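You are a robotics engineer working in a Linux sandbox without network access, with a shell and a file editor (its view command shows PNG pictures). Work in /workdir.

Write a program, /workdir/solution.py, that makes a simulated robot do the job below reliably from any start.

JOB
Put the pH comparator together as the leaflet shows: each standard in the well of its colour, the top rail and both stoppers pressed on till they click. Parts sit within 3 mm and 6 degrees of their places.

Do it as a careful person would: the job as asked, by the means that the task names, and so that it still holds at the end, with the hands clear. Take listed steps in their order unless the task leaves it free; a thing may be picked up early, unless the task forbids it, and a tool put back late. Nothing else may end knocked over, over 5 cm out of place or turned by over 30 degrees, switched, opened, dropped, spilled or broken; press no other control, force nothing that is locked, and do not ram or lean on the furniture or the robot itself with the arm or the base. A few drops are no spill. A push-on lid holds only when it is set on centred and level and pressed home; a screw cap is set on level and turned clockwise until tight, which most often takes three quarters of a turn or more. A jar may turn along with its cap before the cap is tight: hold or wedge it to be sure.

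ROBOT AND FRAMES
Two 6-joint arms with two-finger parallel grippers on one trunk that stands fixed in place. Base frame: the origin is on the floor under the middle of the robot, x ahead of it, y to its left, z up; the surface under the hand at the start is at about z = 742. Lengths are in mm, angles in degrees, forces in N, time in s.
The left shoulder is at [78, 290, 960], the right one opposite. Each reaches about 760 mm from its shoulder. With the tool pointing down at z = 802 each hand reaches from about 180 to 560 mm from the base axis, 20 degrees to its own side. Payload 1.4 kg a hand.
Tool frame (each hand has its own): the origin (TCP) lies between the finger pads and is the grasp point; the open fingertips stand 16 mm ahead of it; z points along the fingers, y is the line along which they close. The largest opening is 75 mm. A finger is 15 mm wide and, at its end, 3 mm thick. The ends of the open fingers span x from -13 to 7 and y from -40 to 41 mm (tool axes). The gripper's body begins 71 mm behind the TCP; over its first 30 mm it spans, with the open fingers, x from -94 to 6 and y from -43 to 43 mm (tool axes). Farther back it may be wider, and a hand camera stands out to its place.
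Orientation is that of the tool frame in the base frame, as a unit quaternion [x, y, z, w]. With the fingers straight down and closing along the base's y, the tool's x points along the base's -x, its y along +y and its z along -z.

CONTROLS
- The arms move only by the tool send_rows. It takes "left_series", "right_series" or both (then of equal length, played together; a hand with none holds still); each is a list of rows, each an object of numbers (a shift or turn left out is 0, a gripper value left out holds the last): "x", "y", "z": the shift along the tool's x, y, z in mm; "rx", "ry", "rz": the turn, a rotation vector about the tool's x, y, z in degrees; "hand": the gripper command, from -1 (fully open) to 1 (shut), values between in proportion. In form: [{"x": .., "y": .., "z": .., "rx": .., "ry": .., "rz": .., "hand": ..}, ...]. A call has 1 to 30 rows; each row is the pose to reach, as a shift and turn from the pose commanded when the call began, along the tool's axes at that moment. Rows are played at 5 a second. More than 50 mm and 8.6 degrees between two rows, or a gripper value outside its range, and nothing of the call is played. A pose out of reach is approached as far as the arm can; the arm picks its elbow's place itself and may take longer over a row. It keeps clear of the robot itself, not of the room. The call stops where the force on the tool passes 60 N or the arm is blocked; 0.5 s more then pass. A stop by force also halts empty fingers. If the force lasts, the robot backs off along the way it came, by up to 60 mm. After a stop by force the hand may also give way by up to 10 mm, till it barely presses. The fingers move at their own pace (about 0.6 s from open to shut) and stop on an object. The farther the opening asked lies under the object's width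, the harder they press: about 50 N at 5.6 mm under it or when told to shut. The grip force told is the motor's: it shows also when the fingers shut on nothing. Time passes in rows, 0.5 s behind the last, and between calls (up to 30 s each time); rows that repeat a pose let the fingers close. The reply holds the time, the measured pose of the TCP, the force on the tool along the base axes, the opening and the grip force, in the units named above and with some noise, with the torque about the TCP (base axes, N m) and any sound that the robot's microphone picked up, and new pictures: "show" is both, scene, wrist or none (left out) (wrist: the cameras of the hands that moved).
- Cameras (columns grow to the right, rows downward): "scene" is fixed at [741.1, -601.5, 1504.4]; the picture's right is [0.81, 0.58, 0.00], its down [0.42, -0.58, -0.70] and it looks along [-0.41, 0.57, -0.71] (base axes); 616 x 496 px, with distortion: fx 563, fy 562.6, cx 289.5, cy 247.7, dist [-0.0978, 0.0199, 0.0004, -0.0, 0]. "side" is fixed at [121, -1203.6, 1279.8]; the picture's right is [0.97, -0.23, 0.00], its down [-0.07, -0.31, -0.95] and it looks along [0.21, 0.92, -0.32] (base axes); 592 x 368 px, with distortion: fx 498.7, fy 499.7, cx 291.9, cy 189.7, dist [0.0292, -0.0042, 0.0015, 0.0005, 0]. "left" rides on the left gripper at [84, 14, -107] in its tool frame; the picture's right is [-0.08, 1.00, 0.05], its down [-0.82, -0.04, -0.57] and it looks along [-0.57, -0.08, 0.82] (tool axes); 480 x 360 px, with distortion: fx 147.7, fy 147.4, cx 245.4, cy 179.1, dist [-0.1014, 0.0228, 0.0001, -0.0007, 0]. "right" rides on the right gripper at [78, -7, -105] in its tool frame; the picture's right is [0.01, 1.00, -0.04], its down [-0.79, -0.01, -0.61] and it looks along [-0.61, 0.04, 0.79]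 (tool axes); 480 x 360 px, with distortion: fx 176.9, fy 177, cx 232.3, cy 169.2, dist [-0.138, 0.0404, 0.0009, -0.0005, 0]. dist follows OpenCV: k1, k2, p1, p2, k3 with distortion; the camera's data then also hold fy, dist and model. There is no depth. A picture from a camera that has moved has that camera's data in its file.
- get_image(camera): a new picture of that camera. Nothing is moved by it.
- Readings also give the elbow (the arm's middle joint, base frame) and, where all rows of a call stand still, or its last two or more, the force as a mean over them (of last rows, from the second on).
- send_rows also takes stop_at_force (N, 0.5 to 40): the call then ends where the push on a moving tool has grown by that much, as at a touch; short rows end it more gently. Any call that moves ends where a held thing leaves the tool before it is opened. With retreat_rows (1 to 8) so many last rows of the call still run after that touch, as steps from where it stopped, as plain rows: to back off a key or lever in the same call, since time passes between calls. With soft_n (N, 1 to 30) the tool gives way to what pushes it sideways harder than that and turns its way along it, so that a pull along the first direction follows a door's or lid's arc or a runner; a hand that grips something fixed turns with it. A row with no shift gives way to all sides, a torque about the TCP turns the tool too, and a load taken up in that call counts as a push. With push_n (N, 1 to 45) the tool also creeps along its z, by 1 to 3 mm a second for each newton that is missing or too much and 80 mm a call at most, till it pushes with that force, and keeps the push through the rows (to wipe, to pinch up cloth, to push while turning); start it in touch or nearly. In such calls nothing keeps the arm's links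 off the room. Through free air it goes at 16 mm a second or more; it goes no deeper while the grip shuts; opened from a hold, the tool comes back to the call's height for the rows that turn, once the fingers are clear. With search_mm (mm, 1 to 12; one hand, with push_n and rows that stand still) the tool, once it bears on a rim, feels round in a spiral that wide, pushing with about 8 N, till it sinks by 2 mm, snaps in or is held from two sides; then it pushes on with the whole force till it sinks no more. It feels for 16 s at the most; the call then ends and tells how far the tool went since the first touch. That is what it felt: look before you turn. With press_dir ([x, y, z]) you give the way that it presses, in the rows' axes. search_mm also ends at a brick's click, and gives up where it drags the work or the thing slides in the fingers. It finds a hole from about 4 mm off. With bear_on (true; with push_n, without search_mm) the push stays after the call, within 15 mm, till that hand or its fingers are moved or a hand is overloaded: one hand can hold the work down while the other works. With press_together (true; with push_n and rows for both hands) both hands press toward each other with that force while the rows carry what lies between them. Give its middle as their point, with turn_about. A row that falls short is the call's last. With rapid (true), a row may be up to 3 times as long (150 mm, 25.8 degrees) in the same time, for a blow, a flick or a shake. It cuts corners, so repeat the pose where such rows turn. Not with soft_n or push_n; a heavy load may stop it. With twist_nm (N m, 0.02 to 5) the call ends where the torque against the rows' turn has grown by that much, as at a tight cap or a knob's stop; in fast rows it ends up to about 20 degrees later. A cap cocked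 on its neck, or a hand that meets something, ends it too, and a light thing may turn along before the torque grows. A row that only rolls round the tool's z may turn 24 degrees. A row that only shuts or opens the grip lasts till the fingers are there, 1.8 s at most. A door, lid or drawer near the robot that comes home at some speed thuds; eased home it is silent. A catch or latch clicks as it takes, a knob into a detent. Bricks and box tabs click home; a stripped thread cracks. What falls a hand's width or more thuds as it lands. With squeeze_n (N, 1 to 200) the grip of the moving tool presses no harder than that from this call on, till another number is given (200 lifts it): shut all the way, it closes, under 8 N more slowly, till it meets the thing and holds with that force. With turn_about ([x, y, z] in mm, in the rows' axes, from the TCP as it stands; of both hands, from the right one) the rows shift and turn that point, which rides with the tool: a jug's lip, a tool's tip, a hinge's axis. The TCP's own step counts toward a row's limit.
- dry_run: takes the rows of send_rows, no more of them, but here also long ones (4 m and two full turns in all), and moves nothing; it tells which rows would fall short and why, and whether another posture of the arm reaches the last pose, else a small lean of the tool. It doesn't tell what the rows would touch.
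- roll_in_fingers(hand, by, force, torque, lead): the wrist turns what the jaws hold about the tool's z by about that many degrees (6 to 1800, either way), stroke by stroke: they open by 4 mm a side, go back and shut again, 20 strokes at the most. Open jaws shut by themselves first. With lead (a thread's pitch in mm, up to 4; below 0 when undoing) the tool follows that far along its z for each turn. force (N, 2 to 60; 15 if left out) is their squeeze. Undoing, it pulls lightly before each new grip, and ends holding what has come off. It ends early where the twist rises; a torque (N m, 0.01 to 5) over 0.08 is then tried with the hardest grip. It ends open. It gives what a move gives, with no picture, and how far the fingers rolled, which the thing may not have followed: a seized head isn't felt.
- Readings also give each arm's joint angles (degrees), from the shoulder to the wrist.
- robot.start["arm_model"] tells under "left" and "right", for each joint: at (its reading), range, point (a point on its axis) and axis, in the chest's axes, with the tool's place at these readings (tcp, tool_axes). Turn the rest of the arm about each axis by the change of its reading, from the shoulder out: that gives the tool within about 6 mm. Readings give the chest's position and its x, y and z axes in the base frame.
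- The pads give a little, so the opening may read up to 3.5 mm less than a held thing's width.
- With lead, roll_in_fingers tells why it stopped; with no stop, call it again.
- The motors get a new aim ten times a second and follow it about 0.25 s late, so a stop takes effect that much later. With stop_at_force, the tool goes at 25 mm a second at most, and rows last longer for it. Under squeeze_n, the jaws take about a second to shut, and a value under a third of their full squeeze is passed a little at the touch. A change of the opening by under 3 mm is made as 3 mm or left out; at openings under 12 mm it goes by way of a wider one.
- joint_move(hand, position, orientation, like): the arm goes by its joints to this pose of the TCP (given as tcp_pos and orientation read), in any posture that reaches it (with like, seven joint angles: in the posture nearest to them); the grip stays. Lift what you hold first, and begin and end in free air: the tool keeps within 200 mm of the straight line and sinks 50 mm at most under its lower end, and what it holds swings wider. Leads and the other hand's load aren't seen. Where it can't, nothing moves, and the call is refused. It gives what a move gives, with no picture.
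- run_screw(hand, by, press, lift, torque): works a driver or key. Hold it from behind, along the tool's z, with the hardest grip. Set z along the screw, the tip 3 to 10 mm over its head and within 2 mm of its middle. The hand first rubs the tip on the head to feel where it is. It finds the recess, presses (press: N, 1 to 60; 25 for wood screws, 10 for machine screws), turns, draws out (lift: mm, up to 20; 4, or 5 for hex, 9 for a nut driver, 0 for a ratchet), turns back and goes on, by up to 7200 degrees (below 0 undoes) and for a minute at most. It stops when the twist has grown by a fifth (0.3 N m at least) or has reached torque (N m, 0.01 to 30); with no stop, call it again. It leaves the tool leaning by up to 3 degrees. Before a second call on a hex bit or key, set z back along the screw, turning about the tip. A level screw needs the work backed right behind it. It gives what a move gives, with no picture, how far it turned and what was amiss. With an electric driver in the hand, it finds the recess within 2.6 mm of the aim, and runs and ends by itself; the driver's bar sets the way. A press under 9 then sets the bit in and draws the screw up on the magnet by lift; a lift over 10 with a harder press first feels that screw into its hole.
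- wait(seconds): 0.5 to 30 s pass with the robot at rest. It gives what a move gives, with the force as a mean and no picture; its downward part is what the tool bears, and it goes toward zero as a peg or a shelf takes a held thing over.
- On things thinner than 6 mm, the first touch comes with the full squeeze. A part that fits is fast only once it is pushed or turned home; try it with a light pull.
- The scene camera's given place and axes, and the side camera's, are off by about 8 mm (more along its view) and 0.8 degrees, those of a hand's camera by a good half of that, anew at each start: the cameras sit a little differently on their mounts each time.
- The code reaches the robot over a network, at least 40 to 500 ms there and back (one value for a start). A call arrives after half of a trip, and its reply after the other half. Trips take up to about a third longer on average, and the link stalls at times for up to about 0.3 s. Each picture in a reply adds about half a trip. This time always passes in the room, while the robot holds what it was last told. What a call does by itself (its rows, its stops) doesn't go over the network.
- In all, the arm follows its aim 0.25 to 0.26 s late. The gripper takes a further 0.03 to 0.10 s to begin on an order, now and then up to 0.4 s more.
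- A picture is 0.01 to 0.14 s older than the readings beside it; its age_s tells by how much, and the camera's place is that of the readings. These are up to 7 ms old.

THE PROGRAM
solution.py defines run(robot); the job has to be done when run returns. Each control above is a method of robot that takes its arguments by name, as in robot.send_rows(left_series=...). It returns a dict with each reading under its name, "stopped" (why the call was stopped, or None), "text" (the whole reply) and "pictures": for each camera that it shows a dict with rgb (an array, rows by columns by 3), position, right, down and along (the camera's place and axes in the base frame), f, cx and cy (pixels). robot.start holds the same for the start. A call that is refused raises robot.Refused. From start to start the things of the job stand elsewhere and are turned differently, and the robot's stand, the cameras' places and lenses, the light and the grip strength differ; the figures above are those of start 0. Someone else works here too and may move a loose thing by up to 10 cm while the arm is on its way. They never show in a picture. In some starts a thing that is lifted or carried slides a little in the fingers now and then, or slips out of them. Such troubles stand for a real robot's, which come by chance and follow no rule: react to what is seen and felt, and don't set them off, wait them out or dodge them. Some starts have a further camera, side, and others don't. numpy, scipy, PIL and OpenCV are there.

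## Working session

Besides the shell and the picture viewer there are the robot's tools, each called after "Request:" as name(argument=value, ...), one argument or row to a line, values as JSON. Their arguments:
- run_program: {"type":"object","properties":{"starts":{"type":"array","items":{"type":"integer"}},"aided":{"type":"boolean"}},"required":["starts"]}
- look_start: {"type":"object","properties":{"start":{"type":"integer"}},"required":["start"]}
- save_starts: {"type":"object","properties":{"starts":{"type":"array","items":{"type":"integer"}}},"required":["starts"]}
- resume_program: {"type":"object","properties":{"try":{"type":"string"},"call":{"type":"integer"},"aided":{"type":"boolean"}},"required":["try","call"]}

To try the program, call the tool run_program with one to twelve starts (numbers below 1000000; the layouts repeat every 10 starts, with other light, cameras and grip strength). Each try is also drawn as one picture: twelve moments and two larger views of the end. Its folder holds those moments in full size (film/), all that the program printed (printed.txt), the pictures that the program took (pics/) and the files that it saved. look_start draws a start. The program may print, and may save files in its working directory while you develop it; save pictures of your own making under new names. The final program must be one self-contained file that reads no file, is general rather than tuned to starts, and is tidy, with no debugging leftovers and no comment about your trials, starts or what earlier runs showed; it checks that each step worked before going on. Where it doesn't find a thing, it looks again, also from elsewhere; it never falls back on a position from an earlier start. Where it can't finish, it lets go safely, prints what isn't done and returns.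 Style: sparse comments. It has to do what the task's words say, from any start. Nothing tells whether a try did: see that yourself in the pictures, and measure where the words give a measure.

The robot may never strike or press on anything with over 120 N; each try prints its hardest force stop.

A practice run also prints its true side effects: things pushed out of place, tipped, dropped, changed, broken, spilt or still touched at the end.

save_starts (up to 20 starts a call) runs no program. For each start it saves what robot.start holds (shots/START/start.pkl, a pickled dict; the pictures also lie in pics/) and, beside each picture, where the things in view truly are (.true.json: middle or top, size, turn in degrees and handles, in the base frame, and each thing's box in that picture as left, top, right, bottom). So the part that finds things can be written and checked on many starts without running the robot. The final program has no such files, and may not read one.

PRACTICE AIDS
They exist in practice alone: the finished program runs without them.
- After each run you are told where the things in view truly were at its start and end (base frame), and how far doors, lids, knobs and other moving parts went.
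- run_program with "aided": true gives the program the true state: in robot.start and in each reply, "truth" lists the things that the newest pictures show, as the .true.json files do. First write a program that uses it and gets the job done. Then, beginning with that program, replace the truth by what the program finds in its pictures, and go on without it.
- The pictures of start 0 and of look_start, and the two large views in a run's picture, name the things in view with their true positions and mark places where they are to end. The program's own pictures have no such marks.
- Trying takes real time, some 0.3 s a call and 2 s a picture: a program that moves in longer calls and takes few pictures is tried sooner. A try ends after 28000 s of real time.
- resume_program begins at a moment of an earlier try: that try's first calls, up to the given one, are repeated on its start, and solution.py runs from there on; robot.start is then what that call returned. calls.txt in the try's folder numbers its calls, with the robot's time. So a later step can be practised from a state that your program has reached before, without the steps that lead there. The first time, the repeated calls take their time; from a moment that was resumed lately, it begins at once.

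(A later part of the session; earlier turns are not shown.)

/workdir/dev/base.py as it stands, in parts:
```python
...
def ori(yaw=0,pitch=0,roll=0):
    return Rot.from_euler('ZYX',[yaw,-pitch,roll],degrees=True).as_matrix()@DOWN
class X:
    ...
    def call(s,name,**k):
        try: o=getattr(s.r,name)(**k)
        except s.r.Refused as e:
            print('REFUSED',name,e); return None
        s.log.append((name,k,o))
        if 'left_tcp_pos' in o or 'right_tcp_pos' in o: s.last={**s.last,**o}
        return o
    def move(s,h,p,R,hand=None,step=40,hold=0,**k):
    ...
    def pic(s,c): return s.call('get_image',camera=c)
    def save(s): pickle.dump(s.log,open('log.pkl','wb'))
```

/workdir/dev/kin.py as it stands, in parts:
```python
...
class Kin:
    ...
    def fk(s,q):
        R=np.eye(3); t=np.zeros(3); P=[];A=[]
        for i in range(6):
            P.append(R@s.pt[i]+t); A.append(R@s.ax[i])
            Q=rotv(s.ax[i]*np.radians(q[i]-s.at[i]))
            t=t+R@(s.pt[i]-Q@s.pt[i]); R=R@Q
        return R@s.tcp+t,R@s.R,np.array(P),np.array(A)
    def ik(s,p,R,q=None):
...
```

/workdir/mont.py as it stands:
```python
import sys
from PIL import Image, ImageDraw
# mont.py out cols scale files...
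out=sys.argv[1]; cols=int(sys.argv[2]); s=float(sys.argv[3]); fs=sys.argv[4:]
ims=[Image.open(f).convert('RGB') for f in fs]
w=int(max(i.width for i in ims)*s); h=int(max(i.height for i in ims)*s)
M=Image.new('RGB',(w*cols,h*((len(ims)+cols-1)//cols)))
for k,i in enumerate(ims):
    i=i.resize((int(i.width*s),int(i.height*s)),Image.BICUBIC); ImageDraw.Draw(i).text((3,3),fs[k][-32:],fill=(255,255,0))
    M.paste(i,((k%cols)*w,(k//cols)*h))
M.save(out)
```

```bash
cd /workdir; python mont.py v/a.png 2 1.5 runs/003_start1/pics/000_scene.png runs/003_start1/pics/000_side.png; python -c "
import json
for c in ('scene','side','left'):
    d=json.load(open(f'shots/1/pics/000_{c}.true.json')); print(list(d),[t['name'] for t in d['things']])"
```

```text
['time_s', 'things'] ['green standard', 'purple standard', 'orange standard', 'blue standard', 'red standard', 'teal standard', 'yellow standard', 'opal screen', 'comparator cell', 'comparator cell', 'indicator bottle', 'top rail', 'cell stopper', 'cell stopper']
['time_s', 'things'] ['green standard', 'purple standard', 'orange standard', 'blue standard', 'red standard', 'teal standard', 'yellow standard', 'opal screen', 'comparator cell', 'comparator cell', 'indicator bottle', 'top rail', 'cell stopper', 'cell stopper']
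['time_s', 'things'] ['green standard', 'purple standard', 'orange standard', 'blue standard', 'red standard', 'teal standard', 'yellow standard', 'opal screen', 'comparator cell', 'comparator cell', 'indicator bottle', 'top rail', 'cell stopper', 'cell stopper']
```

View /workdir/v/a.png

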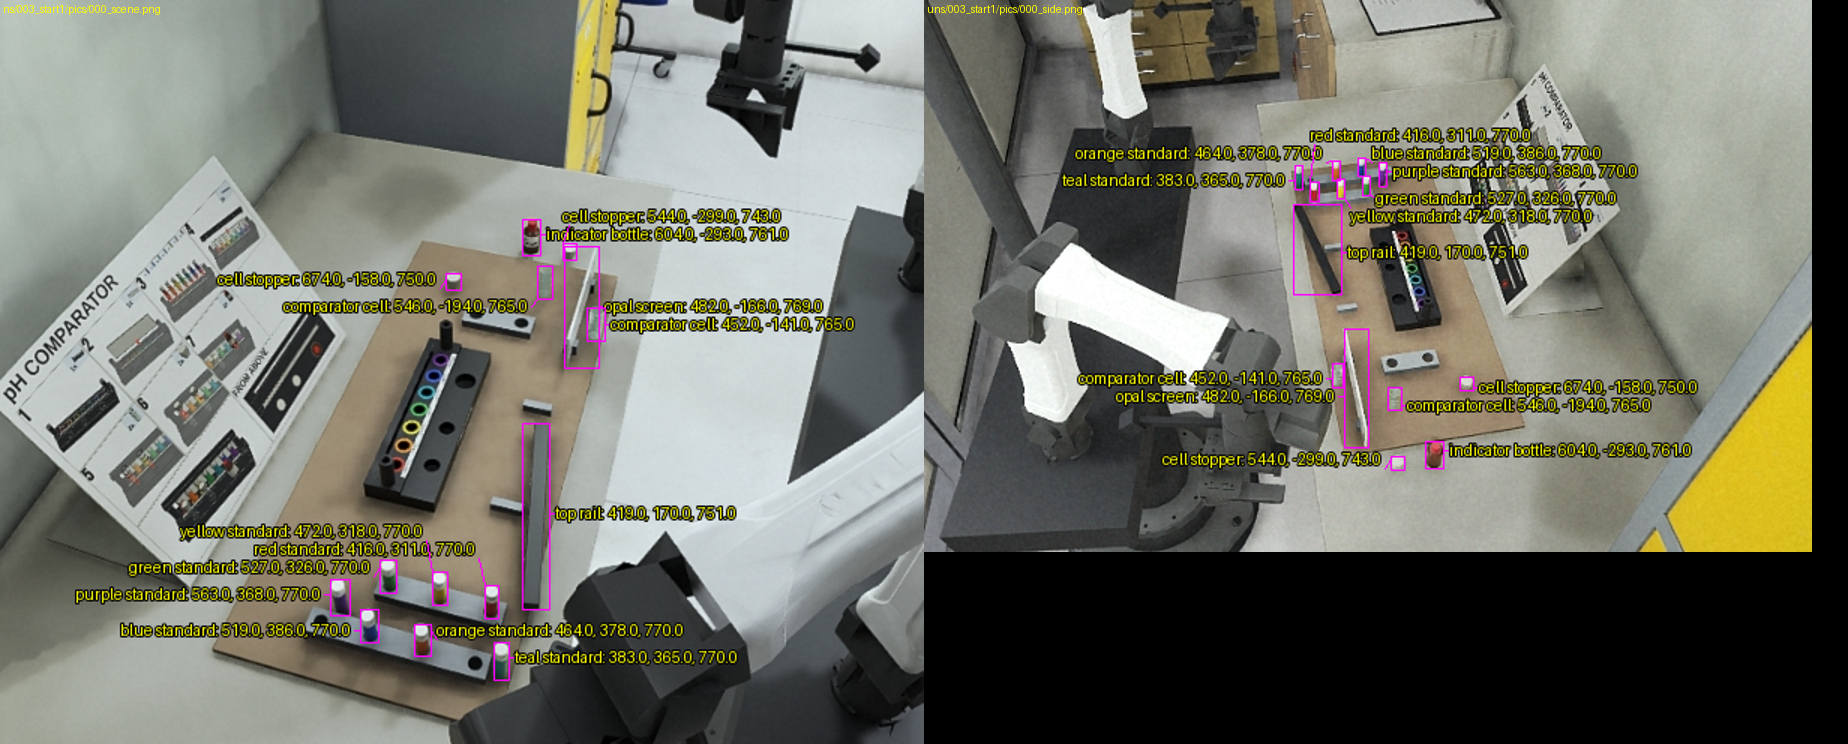

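```bash
cd /workdir; cat dev/kin.py dev/base.py - > solution.py <<'E'
def run(robot):
    np.set_printoptions(suppress=True,precision=2,linewidth=160)
    x=X(robot); st=robot.start
    K={h:Kin(st['arm_model'][h],np.array(st['chest position'])) for h in('left','right')}
    def jm(h,p,R):
        o=x.call('joint_move',hand=h,position=list(map(float,p)),orientation=list(Rot.from_matrix(R).as_quat()))
        if o: x.cmd[h]=(np.array(p,float),R)
        return o
    def Q(h): return np.array(x.last[h+'_joint angles'])[J]
    def go(h,p,R,**k):
        q,e=K[h].ik(np.array(p,float),R,Q(h))
        if e>.1 or (q<K[h].rng[:,0]+3).any() or (q>K[h].rng[:,1]-3).any(): print('unreach',p,q); return False
        x.move(h,p,R,**k); x.log.append(('cmd',dict(h=h,q=q),{})); return True
    jm('left',[300,400,950],ori())
    jm('right',[420,-60,870],ori(0,10))
    q0,_=K['right'].ik(*x.cmd['right']); print(q0-Q('right'))
    for a in [1,2,3,2.5,2,1.5,1,.5,0,-.5,-1,-1.25,-1.5,-1.6,-1.7,-1.8,-1.3,-.8,-.3,.2,.7,1.2,1.7,1.8,1.9,2]:
        q=q0+a*np.array([1,-1,1,1,1,1])*np.array([.7,.7,.7,1.3,1.3,1.3])
        p,R,_,_=K['right'].fk(q); go('right',p,R)
        if a in(3,1,-1.8,2): x.pic('right')
    for p,a in [([490,-25,900],(0,20)),([550,-25,870],(0,30)),([520,-60,850],(0,20)),([460,-60,850],(0,0)),([530,-100,860],(30,15)),([520,-250,860],(0,0)),([560,-300,840],(0,15)),([380,-250,840],(0,0)),([400,-100,820],(0,0)),([440,-50,860],(80,0)),([460,-80,860],(120,0)),([440,-100,870],(-20,0)),([460,-100,870],(-70,0)),([520,-50,850],(30,40)),([360,-100,830],(0,45)),([360,-140,830],(80,45))]:
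        if go('right',p,ori(*a)): x.pic('right')
    for p,a in [([560,-120,900],(0,55)),([620,-80,960],(10,65)),([650,-60,1020],(10,65))]:
        if go('right',p,ori(*a)): x.pic('right')
    go('right',[350,-100,900],ori())
    for p,a in [([350,60,930],(-90,55)),([380,40,930],(-115,55)),([300,30,930],(-60,55))]:
        if go('left',p,ori(*a)): x.pic('left')
    go('left',[350,110,940],ori(-90,55)); x.pic('left')
    go('right',[350,-100,900],ori(45)); x.pic('left')
    go('right',[350,-100,900],ori(90)); x.pic('left')
    x.pic('right')
    for g in (0,0.6,1):
        o=x.move('right',*x.cmd['right'],hand=g,hold=3); x.pic('right'); x.pic('left')
    go('right',[350,-100,900],ori(0)); x.pic('left')
    go('right',[350,-350,900],ori(0))
    for p,a in [([350,200,900],(0,0)),([400,230,850],(0,0)),([440,60,860],(0,0)),([530,40,850],(0,20)),([520,20,850],(-30,20)),([460,30,860],(-90,0)),([460,60,860],(60,0))]:
        if go('left',p,ori(*a)): x.pic('left')
    x.pic('scene');x.pic('side')
    for d in (-170,-180,-190,-200):
        print(K['right'].ik(np.array([350-d,-350,900]),ori())[0], x.call('dry_run',right_series=[dict(x=d)])['text'])
    x.save()
E
```

```text
(no output)
```

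Request:
run_program(
  starts=[0],
  aided=true,
)

```text
start 0: the program ran to its end; ended at 142 s after 117 calls; force stops 0; side effects: none; picture: runs/004_start0/film.png
truly, at the start (base frame, mm): green standard middle [468.0, 286.0, 780.0], turned -167.0 degrees; purple standard middle [301.0, 206.0, 780.0], turned 159.0 degrees; orange standard middle [352.0, 274.0, 780.0], turned -172.0 degrees; blue standard middle [295.0, 268.0, 780.0], turned -149.0 degrees; red standard middle [417.0, 218.0, 780.0], turned 113.0 degrees; teal standard middle [407.0, 254.0, 780.0], turned 72.0 degrees; yellow standard middle [359.0, 212.0, 780.0], turned 149.0 degrees; opal screen middle [332.0, -287.0, 779.0], turned -81.0 degrees; comparator cell middle [510.0, -260.0, 775.0], turned -117.0 degrees; comparator cell middle [464.0, -303.0, 775.0], turned -138.0 degrees; indicator bottle middle [545.0, -316.0, 778.0], turned 158.0 degrees; top rail middle [342.0, -24.0, 764.0], turned -86.0 degrees; cell stopper middle [365.0, -193.0, 760.0], turned -65.0 degrees; cell stopper middle [382.0, -99.0, 760.0], turned 8.0 degrees; brown work board middle [446.0, -28.0, 755.0], turned -84.0 degrees; comparator block middle [472.0, -25.0, 785.0], turned -84.0 degrees
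truly, at the end (base frame, mm): green standard middle [468.0, 286.0, 780.0], turned -167.0 degrees; purple standard middle [301.0, 206.0, 780.0], turned 159.0 degrees; orange standard middle [352.0, 274.0, 780.0], turned -172.0 degrees; blue standard middle [295.0, 268.0, 780.0], turned -149.0 degrees; red standard middle [417.0, 218.0, 780.0], turned 113.0 degrees; teal standard middle [407.0, 254.0, 780.0], turned 72.0 degrees; yellow standard middle [359.0, 212.0, 780.0], turned 149.0 degrees; opal screen middle [332.0, -287.0, 779.0], turned -81.0 degrees; comparator cell middle [510.0, -260.0, 775.0], turned -117.0 degrees; comparator cell middle [464.0, -303.0, 775.0], turned -138.0 degrees; indicator bottle middle [545.0, -316.0, 778.0], turned 158.0 degrees; top rail middle [342.0, -24.0, 764.0], turned -86.0 degrees; cell stopper middle [365.0, -193.0, 760.0], turned -65.0 degrees; cell stopper middle [382.0, -99.0, 760.0], turned 8.0 degrees; comparator block middle [472.0, -25.0, 785.0], turned -84.0 degrees; brown work board middle [446.0, -28.0, 755.0], turned -84.0 degrees
[ 0.05  0.28 -1.87 -1.95  1.58  0.35]
unreach [460, 60, 860] [ 25.56  96.67 -35.53 118.87  90.    85.56]
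[-5.66 68.35 16.44 95.19 90.   -5.66] right hand would fall short: row 1 (row 1: joint 4 at its end (1 is at the shoulder); short by 8.0 mm and 0.0 degrees; no clear posture reaches the last pose from here; it does with the tool turned by [11.0, -11.0, 0.0] degrees about the base axes)
[ -5.55  76.11   1.31 102.49  90.    -5.55] right hand would fall short: row 1 (row 1: joint 4 at its end (1 is at the shoulder); short by 18.0 mm and 0.0 degrees; no clear posture reaches the last pose from here; it does with the tool turned by [11.0, -11.0, 0.0] degrees about the base axes)
[ -5.44  77.56  -0.98 103.17  90.    -5.45] right hand would fall short: row 1 (row 1: joint 4 at its end (1 is at the shoulder); short by 26.0 mm and 0.0 degrees; no clear posture reaches the last pose from here; it does with the tool turned by [11.0, -11.0, 0.0] degrees about the base axes)
[ -5.34  78.34  -1.99 103.12  90.    -5.35] right hand would fall short: row 1 (row 1: joint 4 at its end (1 is at the shoulder); short by 38.0 mm and 0.0 degrees; no clear posture reaches the last pose from here; it does with the tool turned by [11.0, -11.0, 0.0] degrees about the base axes)
```

```bash
cd /workdir; cat > t.py <<'E'
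import sys; sys.path.insert(0,'dev')
from kin import *; from base import *
np.set_printoptions(suppress=True,precision=2,linewidth=160)
L=pickle.load(open('runs/004_start0/log.pkl','rb'))
for i,(n,k,o) in enumerate(L):
    if n=='cmd':
        h=k['h']; o=L[i-1][2]; q=np.array(o[h+'_joint angles'])[J]
        print(h[0],k['q'].round(1),(k['q']-q).round(1),o[h+'_wrist_force'])
E
python t.py; ls runs/004_start0/pics/*.png | xargs -n1 basename | tr '\n' ' '
```

```text
r [33.3 38.5 76.7 57.6 96.7 33.6] [ 0.4 -0.4 -0.4  0.5  1.3  1.1] [-0.3, -0.7, -0.5]
r [34.  37.8 77.4 58.9 98.  34.9] [ 0.4 -1.1  0.3  0.7  1.3  1.3] [0.9, 1.2, 0.3]
r [34.7 37.1 78.1 60.2 99.3 36.2] [ 0.4 -1.8  1.   0.6  1.2  1. ] [5.1, 1.9, 0.2]
r [34.4 37.4 77.8 59.6 98.6 35.5] [ 0.1 -1.5  0.5 -0.   0.2  0. ] [3.5, 1.7, -0.2]
r [34.  37.8 77.4 58.9 98.  34.9] [ 0.  -1.1  0.  -0.6 -0.3 -0.5] [1.0, -0.2, 0.7]
r [33.7 38.1 77.1 58.3 97.3 34.2] [-0.3 -0.8 -0.3 -0.8 -1.  -0.9] [-0.5, 0.1, -0.9]
r [33.3 38.5 76.7 57.6 96.7 33.6] [-0.5 -0.4 -0.7 -0.6 -0.7 -0.8] [-0.4, 0.9, -0.3]
r [33.  38.8 76.4 57.  96.  32.9] [-0.4 -0.1 -1.  -0.4 -0.8 -0.9] [-0.7, -0.5, -0.3]
r [32.6 39.2 76.  56.3 95.4 32.3] [-0.6  0.3 -1.3 -0.7 -0.8 -0.8] [-2.9, -2.4, -1.0]
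r [32.3 39.5 75.7 55.7 94.7 31.6] [-0.5  0.6 -0.9 -0.8 -0.9 -0.9] [-3.4, -1.9, -0.8]
r [31.9 39.9 75.3 55.  94.1 31. ] [-0.6  1.  -1.3 -0.8 -1.  -1.1] [-4.8, -1.8, -0.7]
r [31.8 40.1 75.2 54.7 93.8 30.6] [-0.4  1.2 -1.3 -0.4 -0.6 -0.8] [-2.9, -1.0, 0.4]
r [31.6 40.2 75.  54.4 93.4 30.3] [-0.6  1.3 -1.  -0.6 -0.9 -0.8] [-4.9, -2.0, -0.9]
r [31.5 40.3 74.9 54.3 93.3 30.2] [-0.4  1.3 -1.1 -0.6 -0.6 -0.7] [-3.7, -2.8, -1.0]
r [31.5 40.4 74.8 54.1 93.2 30. ] [-0.4  1.4 -1.2 -0.7 -0.7 -0.8] [-4.6, -2.4, -0.3]
r [31.4 40.4 74.8 54.  93.  29.9] [-0.5  1.3 -1.1 -0.8 -0.9 -0.8] [-4.2, -2.7, -0.9]
r [31.7 40.1 75.1 54.7 93.7 30.6] [-0.2  1.  -0.7 -0.  -0.2 -0.1] [-1.0, -1.0, -0.1]
r [32.1 39.7 75.5 55.3 94.3 31.2] [ 0.1  0.6 -0.3  0.6  0.3  0.4] [-1.3, -0.6, -0.2]
r [32.4 39.4 75.8 56.  95.  31.9] [0.2 0.3 0.  0.9 0.9 0.8] [0.0, -0.3, -0.2]
r [32.8 39.  76.2 56.6 95.6 32.5] [ 0.5 -0.1  0.4  0.9  1.2  0.7] [0.7, -1.0, 0.1]
r [33.1 38.7 76.5 57.3 96.3 33.2] [ 0.5 -0.4  0.7  0.8  1.1  1. ] [1.5, 0.6, 0.3]
r [33.5 38.3 76.9 57.9 96.9 33.8] [ 0.6 -0.8  0.9  0.7  1.1  0.8] [3.0, 1.4, -0.1]
r [33.8 38.  77.2 58.6 97.6 34.5] [ 0.3 -1.1  0.2  1.1  0.9  0.9] [3.7, 1.7, 0.2]
r [33.9 37.9 77.3 58.7 97.7 34.6] [ 0.4 -1.2  0.3  0.9  1.   0.9] [2.6, 1.7, -0.7]
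r [34.  37.8 77.4 58.8 97.8 34.7] [ 0.5 -1.3  0.4  0.8  0.9  0.8] [2.5, 1.5, 0.5]
r [34.  37.8 77.4 58.9 98.  34.9] [ 0.5 -1.3  0.4  0.7  0.9  0.8] [3.7, 1.2, 0.1]
r [ 33.6  50.7  49.7  62.7 100.9  31.9] [ 0.1  1.7 -1.9  1.9  1.1 -1.2] [-4.0, -3.2, -1.4]
r [ 31.7  55.8  49.3  48.7 105.2  28.2] [-0.5  1.2 -1.1 -2.6  1.4 -1.3] [-4.3, -2.1, -1.3]
r [28.4 53.3 56.3 52.6 99.4 26.9] [-0.1 -1.6  0.8  0.8 -1.3 -0.9] [3.6, 1.8, -0.4]
r [28.4 61.8 40.7 77.5 90.  28.4] [-0.   0.8 -0.7  1.1 -1.1  0.7] [-6.4, -2.5, -1.3]
r [23.  56.1 48.5 60.5 88.2 -6.7] [-0.3 -2.1  1.2 -1.5 -1.1 -2.4] [6.9, 3.6, 1.3]
r [ 5.7 63.  36.1 80.9 90.   5.7] [-0.   2.  -2.2  2.5  0.7  1.5] [-6.8, -0.9, -0.5]
r [ 0.  53.  58.9 53.1 90.   0. ] [-0.2 -2.   1.5 -4.   0.5 -1.4] [5.7, -1.2, 0.5]
r [  7.8  27.6 102.9  49.5  90.    7.8] [ 0.3 -1.4  0.5 -0.8  0.4  1.1] [3.8, -0.1, -0.4]
r [27.5 42.7 82.9 54.4 90.  27.5] [ 0.2  1.7 -1.9  1.8  0.8  1.8] [-2.7, -0.8, 0.4]
r [ 37.1  54.3  52.6  73.1  90.  -42.9] [ 0.4  1.6 -1.2  1.   0.7 -2.4] [-5.2, -2.8, -0.4]
r [ 34.3  45.8  67.9  66.3  90.  -85.7] [-0.4 -1.8  0.4 -0.7  0.7 -3. ] [4.4, 3.2, -0.5]
r [23.7 46.1 65.2 68.8 90.  43.7] [-0.3 -1.8  0.8 -0.7  0.6  2.6] [5.2, 2.4, 0.2]
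r [20.9 41.9 72.4 65.7 90.  90.9] [-0.5 -1.8  0.4 -0.4  0.5  2.4] [4.6, 1.8, -0.2]
r [28.3 36.3 93.5 10.3 88.9 -1.3] [ 0.4 -1.9  0.8 -1.7 -1.2 -2.5] [3.8, 1.6, -1.6]
r [ 43.1  11.5 137.9  -5.5 118.9  33.5] [ 0.4 -1.1  0.4 -1.   2.1  2. ] [2.3, 1.3, -1.0]
r [ 14.7  13.1 133.1  11.1  50.  -56.9] [-0.5  1.1 -1.3  3.1 -2.4 -3.6] [-2.0, 0.0, 0.7]
r [ 24.8  28.5 102.5  -3.4 110.1  14.9] [ 0.4  1.7 -2.   2.5  2.7  2. ] [-2.0, -2.6, -0.1]
r [ 24.6  33.6  88.   -5.9 103.2   6.3] [ 0.2  1.5 -1.5 -0.4 -1.3 -1.4] [-4.0, -2.2, -0.1]
r [ 25.3  40.   63.7  12.1 103.8   6.6] [ 0.5  2.2 -0.9  4.  -0.3 -0.5] [-4.2, -2.3, -0.1]
r [30.9 27.7 88.2 64.  90.  30.9] [ 0.5 -1.7  0.8  0.4 -1.1  0.8] [3.9, 2.2, 0.8]
l [ 24.    6.  120.4  23.4  41.5 -52.2] [ 0.4  0.9 -1.6 -1.8 -1.9 -1.9] [-3.1, 0.7, -1.2]
l [ 23.5  31.   84.5  66.7  35.  -92.7] [-0.   1.7 -1.9  4.3 -1.3 -3.5] [-3.6, 0.4, -0.3]
l [ 43.3 -11.2 141.8  -4.5  76.4  -9.8] [ 0.6 -0.9  1.  -1.7  2.3  2. ] [3.6, -1.4, 0.6]
l [ 15.2   3.6 119.4  36.5  37.8 -64.6] [-0.5  0.8 -0.8  2.8 -2.2 -3.3] [-2.9, -0.5, -2.0]
r [35.7 29.1 86.1 64.7 90.  -9.3] [ 0.3 -0.3 -1.1  0.5 -0.6 -2.6] [-2.2, -1.1, -0.9]
r [ 40.1  25.5  91.6  62.9  90.  -49.9] [ 0.6 -1.6  0.9 -0.7 -0.5 -2.5] [3.7, 1.8, 0.2]
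r [30.9 27.7 88.2 64.  90.  30.9] [-0.6 -0.3  0.7  0.  -0.6  2.4] [2.7, 0.7, 0.8]
r [ -8.5  16.8 103.7  59.5  90.   -8.5] [-0.2 -0.8 -0.4 -0.1 -1.1 -2.3] [0.8, 0.0, -1.0]
l [ 16.7  19.1 100.7  60.3  90.   16.7] [-0.6  1.1 -1.3  1.9  1.1  2.1] [-3.1, 0.4, -1.8]
l [10.3 31.3 94.8 54.  90.  10.3] [-0.3  1.1 -1.7 -1.   0.5 -1.6] [-3.6, 0.7, -1.2]
l [29.5 54.7 52.  73.4 90.  29.5] [ 0.1  1.7 -1.4  3.   0.6  1.6] [-4.3, 1.5, -1.1]
l [29.8 60.2 43.4 58.8 99.8 28.3] [ 0.2  1.4 -0.9 -2.3  1.5 -0.6] [-6.0, 3.8, -1.0]
l [31.4 58.7 46.5 54.8 90.5  1.3] [ 0.5 -0.2  0.6 -0.9 -1.1 -2.5] [3.8, -2.2, 0.0]
l [ 38.1  64.2  33.9  81.9  90.  -51.9] [ 0.5  1.4 -0.3  1.3  0.8 -1.7] [-1.7, 1.4, -0.2]
000_left.png 000_right.png 000_scene.png 000_side.png 004_right.png 007_right.png 009_right.png 012_right.png 016_right.png 028_right.png 041_right.png 043_right.png 045_right.png 048_right.png 050_right.png 052_right.png 055_right.png 057_right.png 060_right.png 062_right.png 065_right.png 067_right.png 070_right.png 072_right.png 075_right.png 077_right.png 080_right.png 082_right.png 085_right.png 087_right.png 091_left.png 094_left.png 096_left.png 099_left.png 101_left.png 104_left.png 105_right.png 107_right.png 108_left.png 111_right.png 112_left.png 114_right.png 115_left.png 118_left.png 122_left.png 124_left.png 126_left.png 128_left.png 131_left.png 133_left.png 134_scene.png 135_side.png 
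```

```bash
cd /workdir; P=runs/004_start0/pics; python mont.py v/a.png 2 2 $P/{048,052,055,057}_right.png; python mont.py v/b.png 2 2 $P/{060,077,080,085}_right.png;  python mont.py v/c.png 3 1.35 $P/{091,094,096,099,101,104,108,115,118}_left.png
```

```text
(no output)
```

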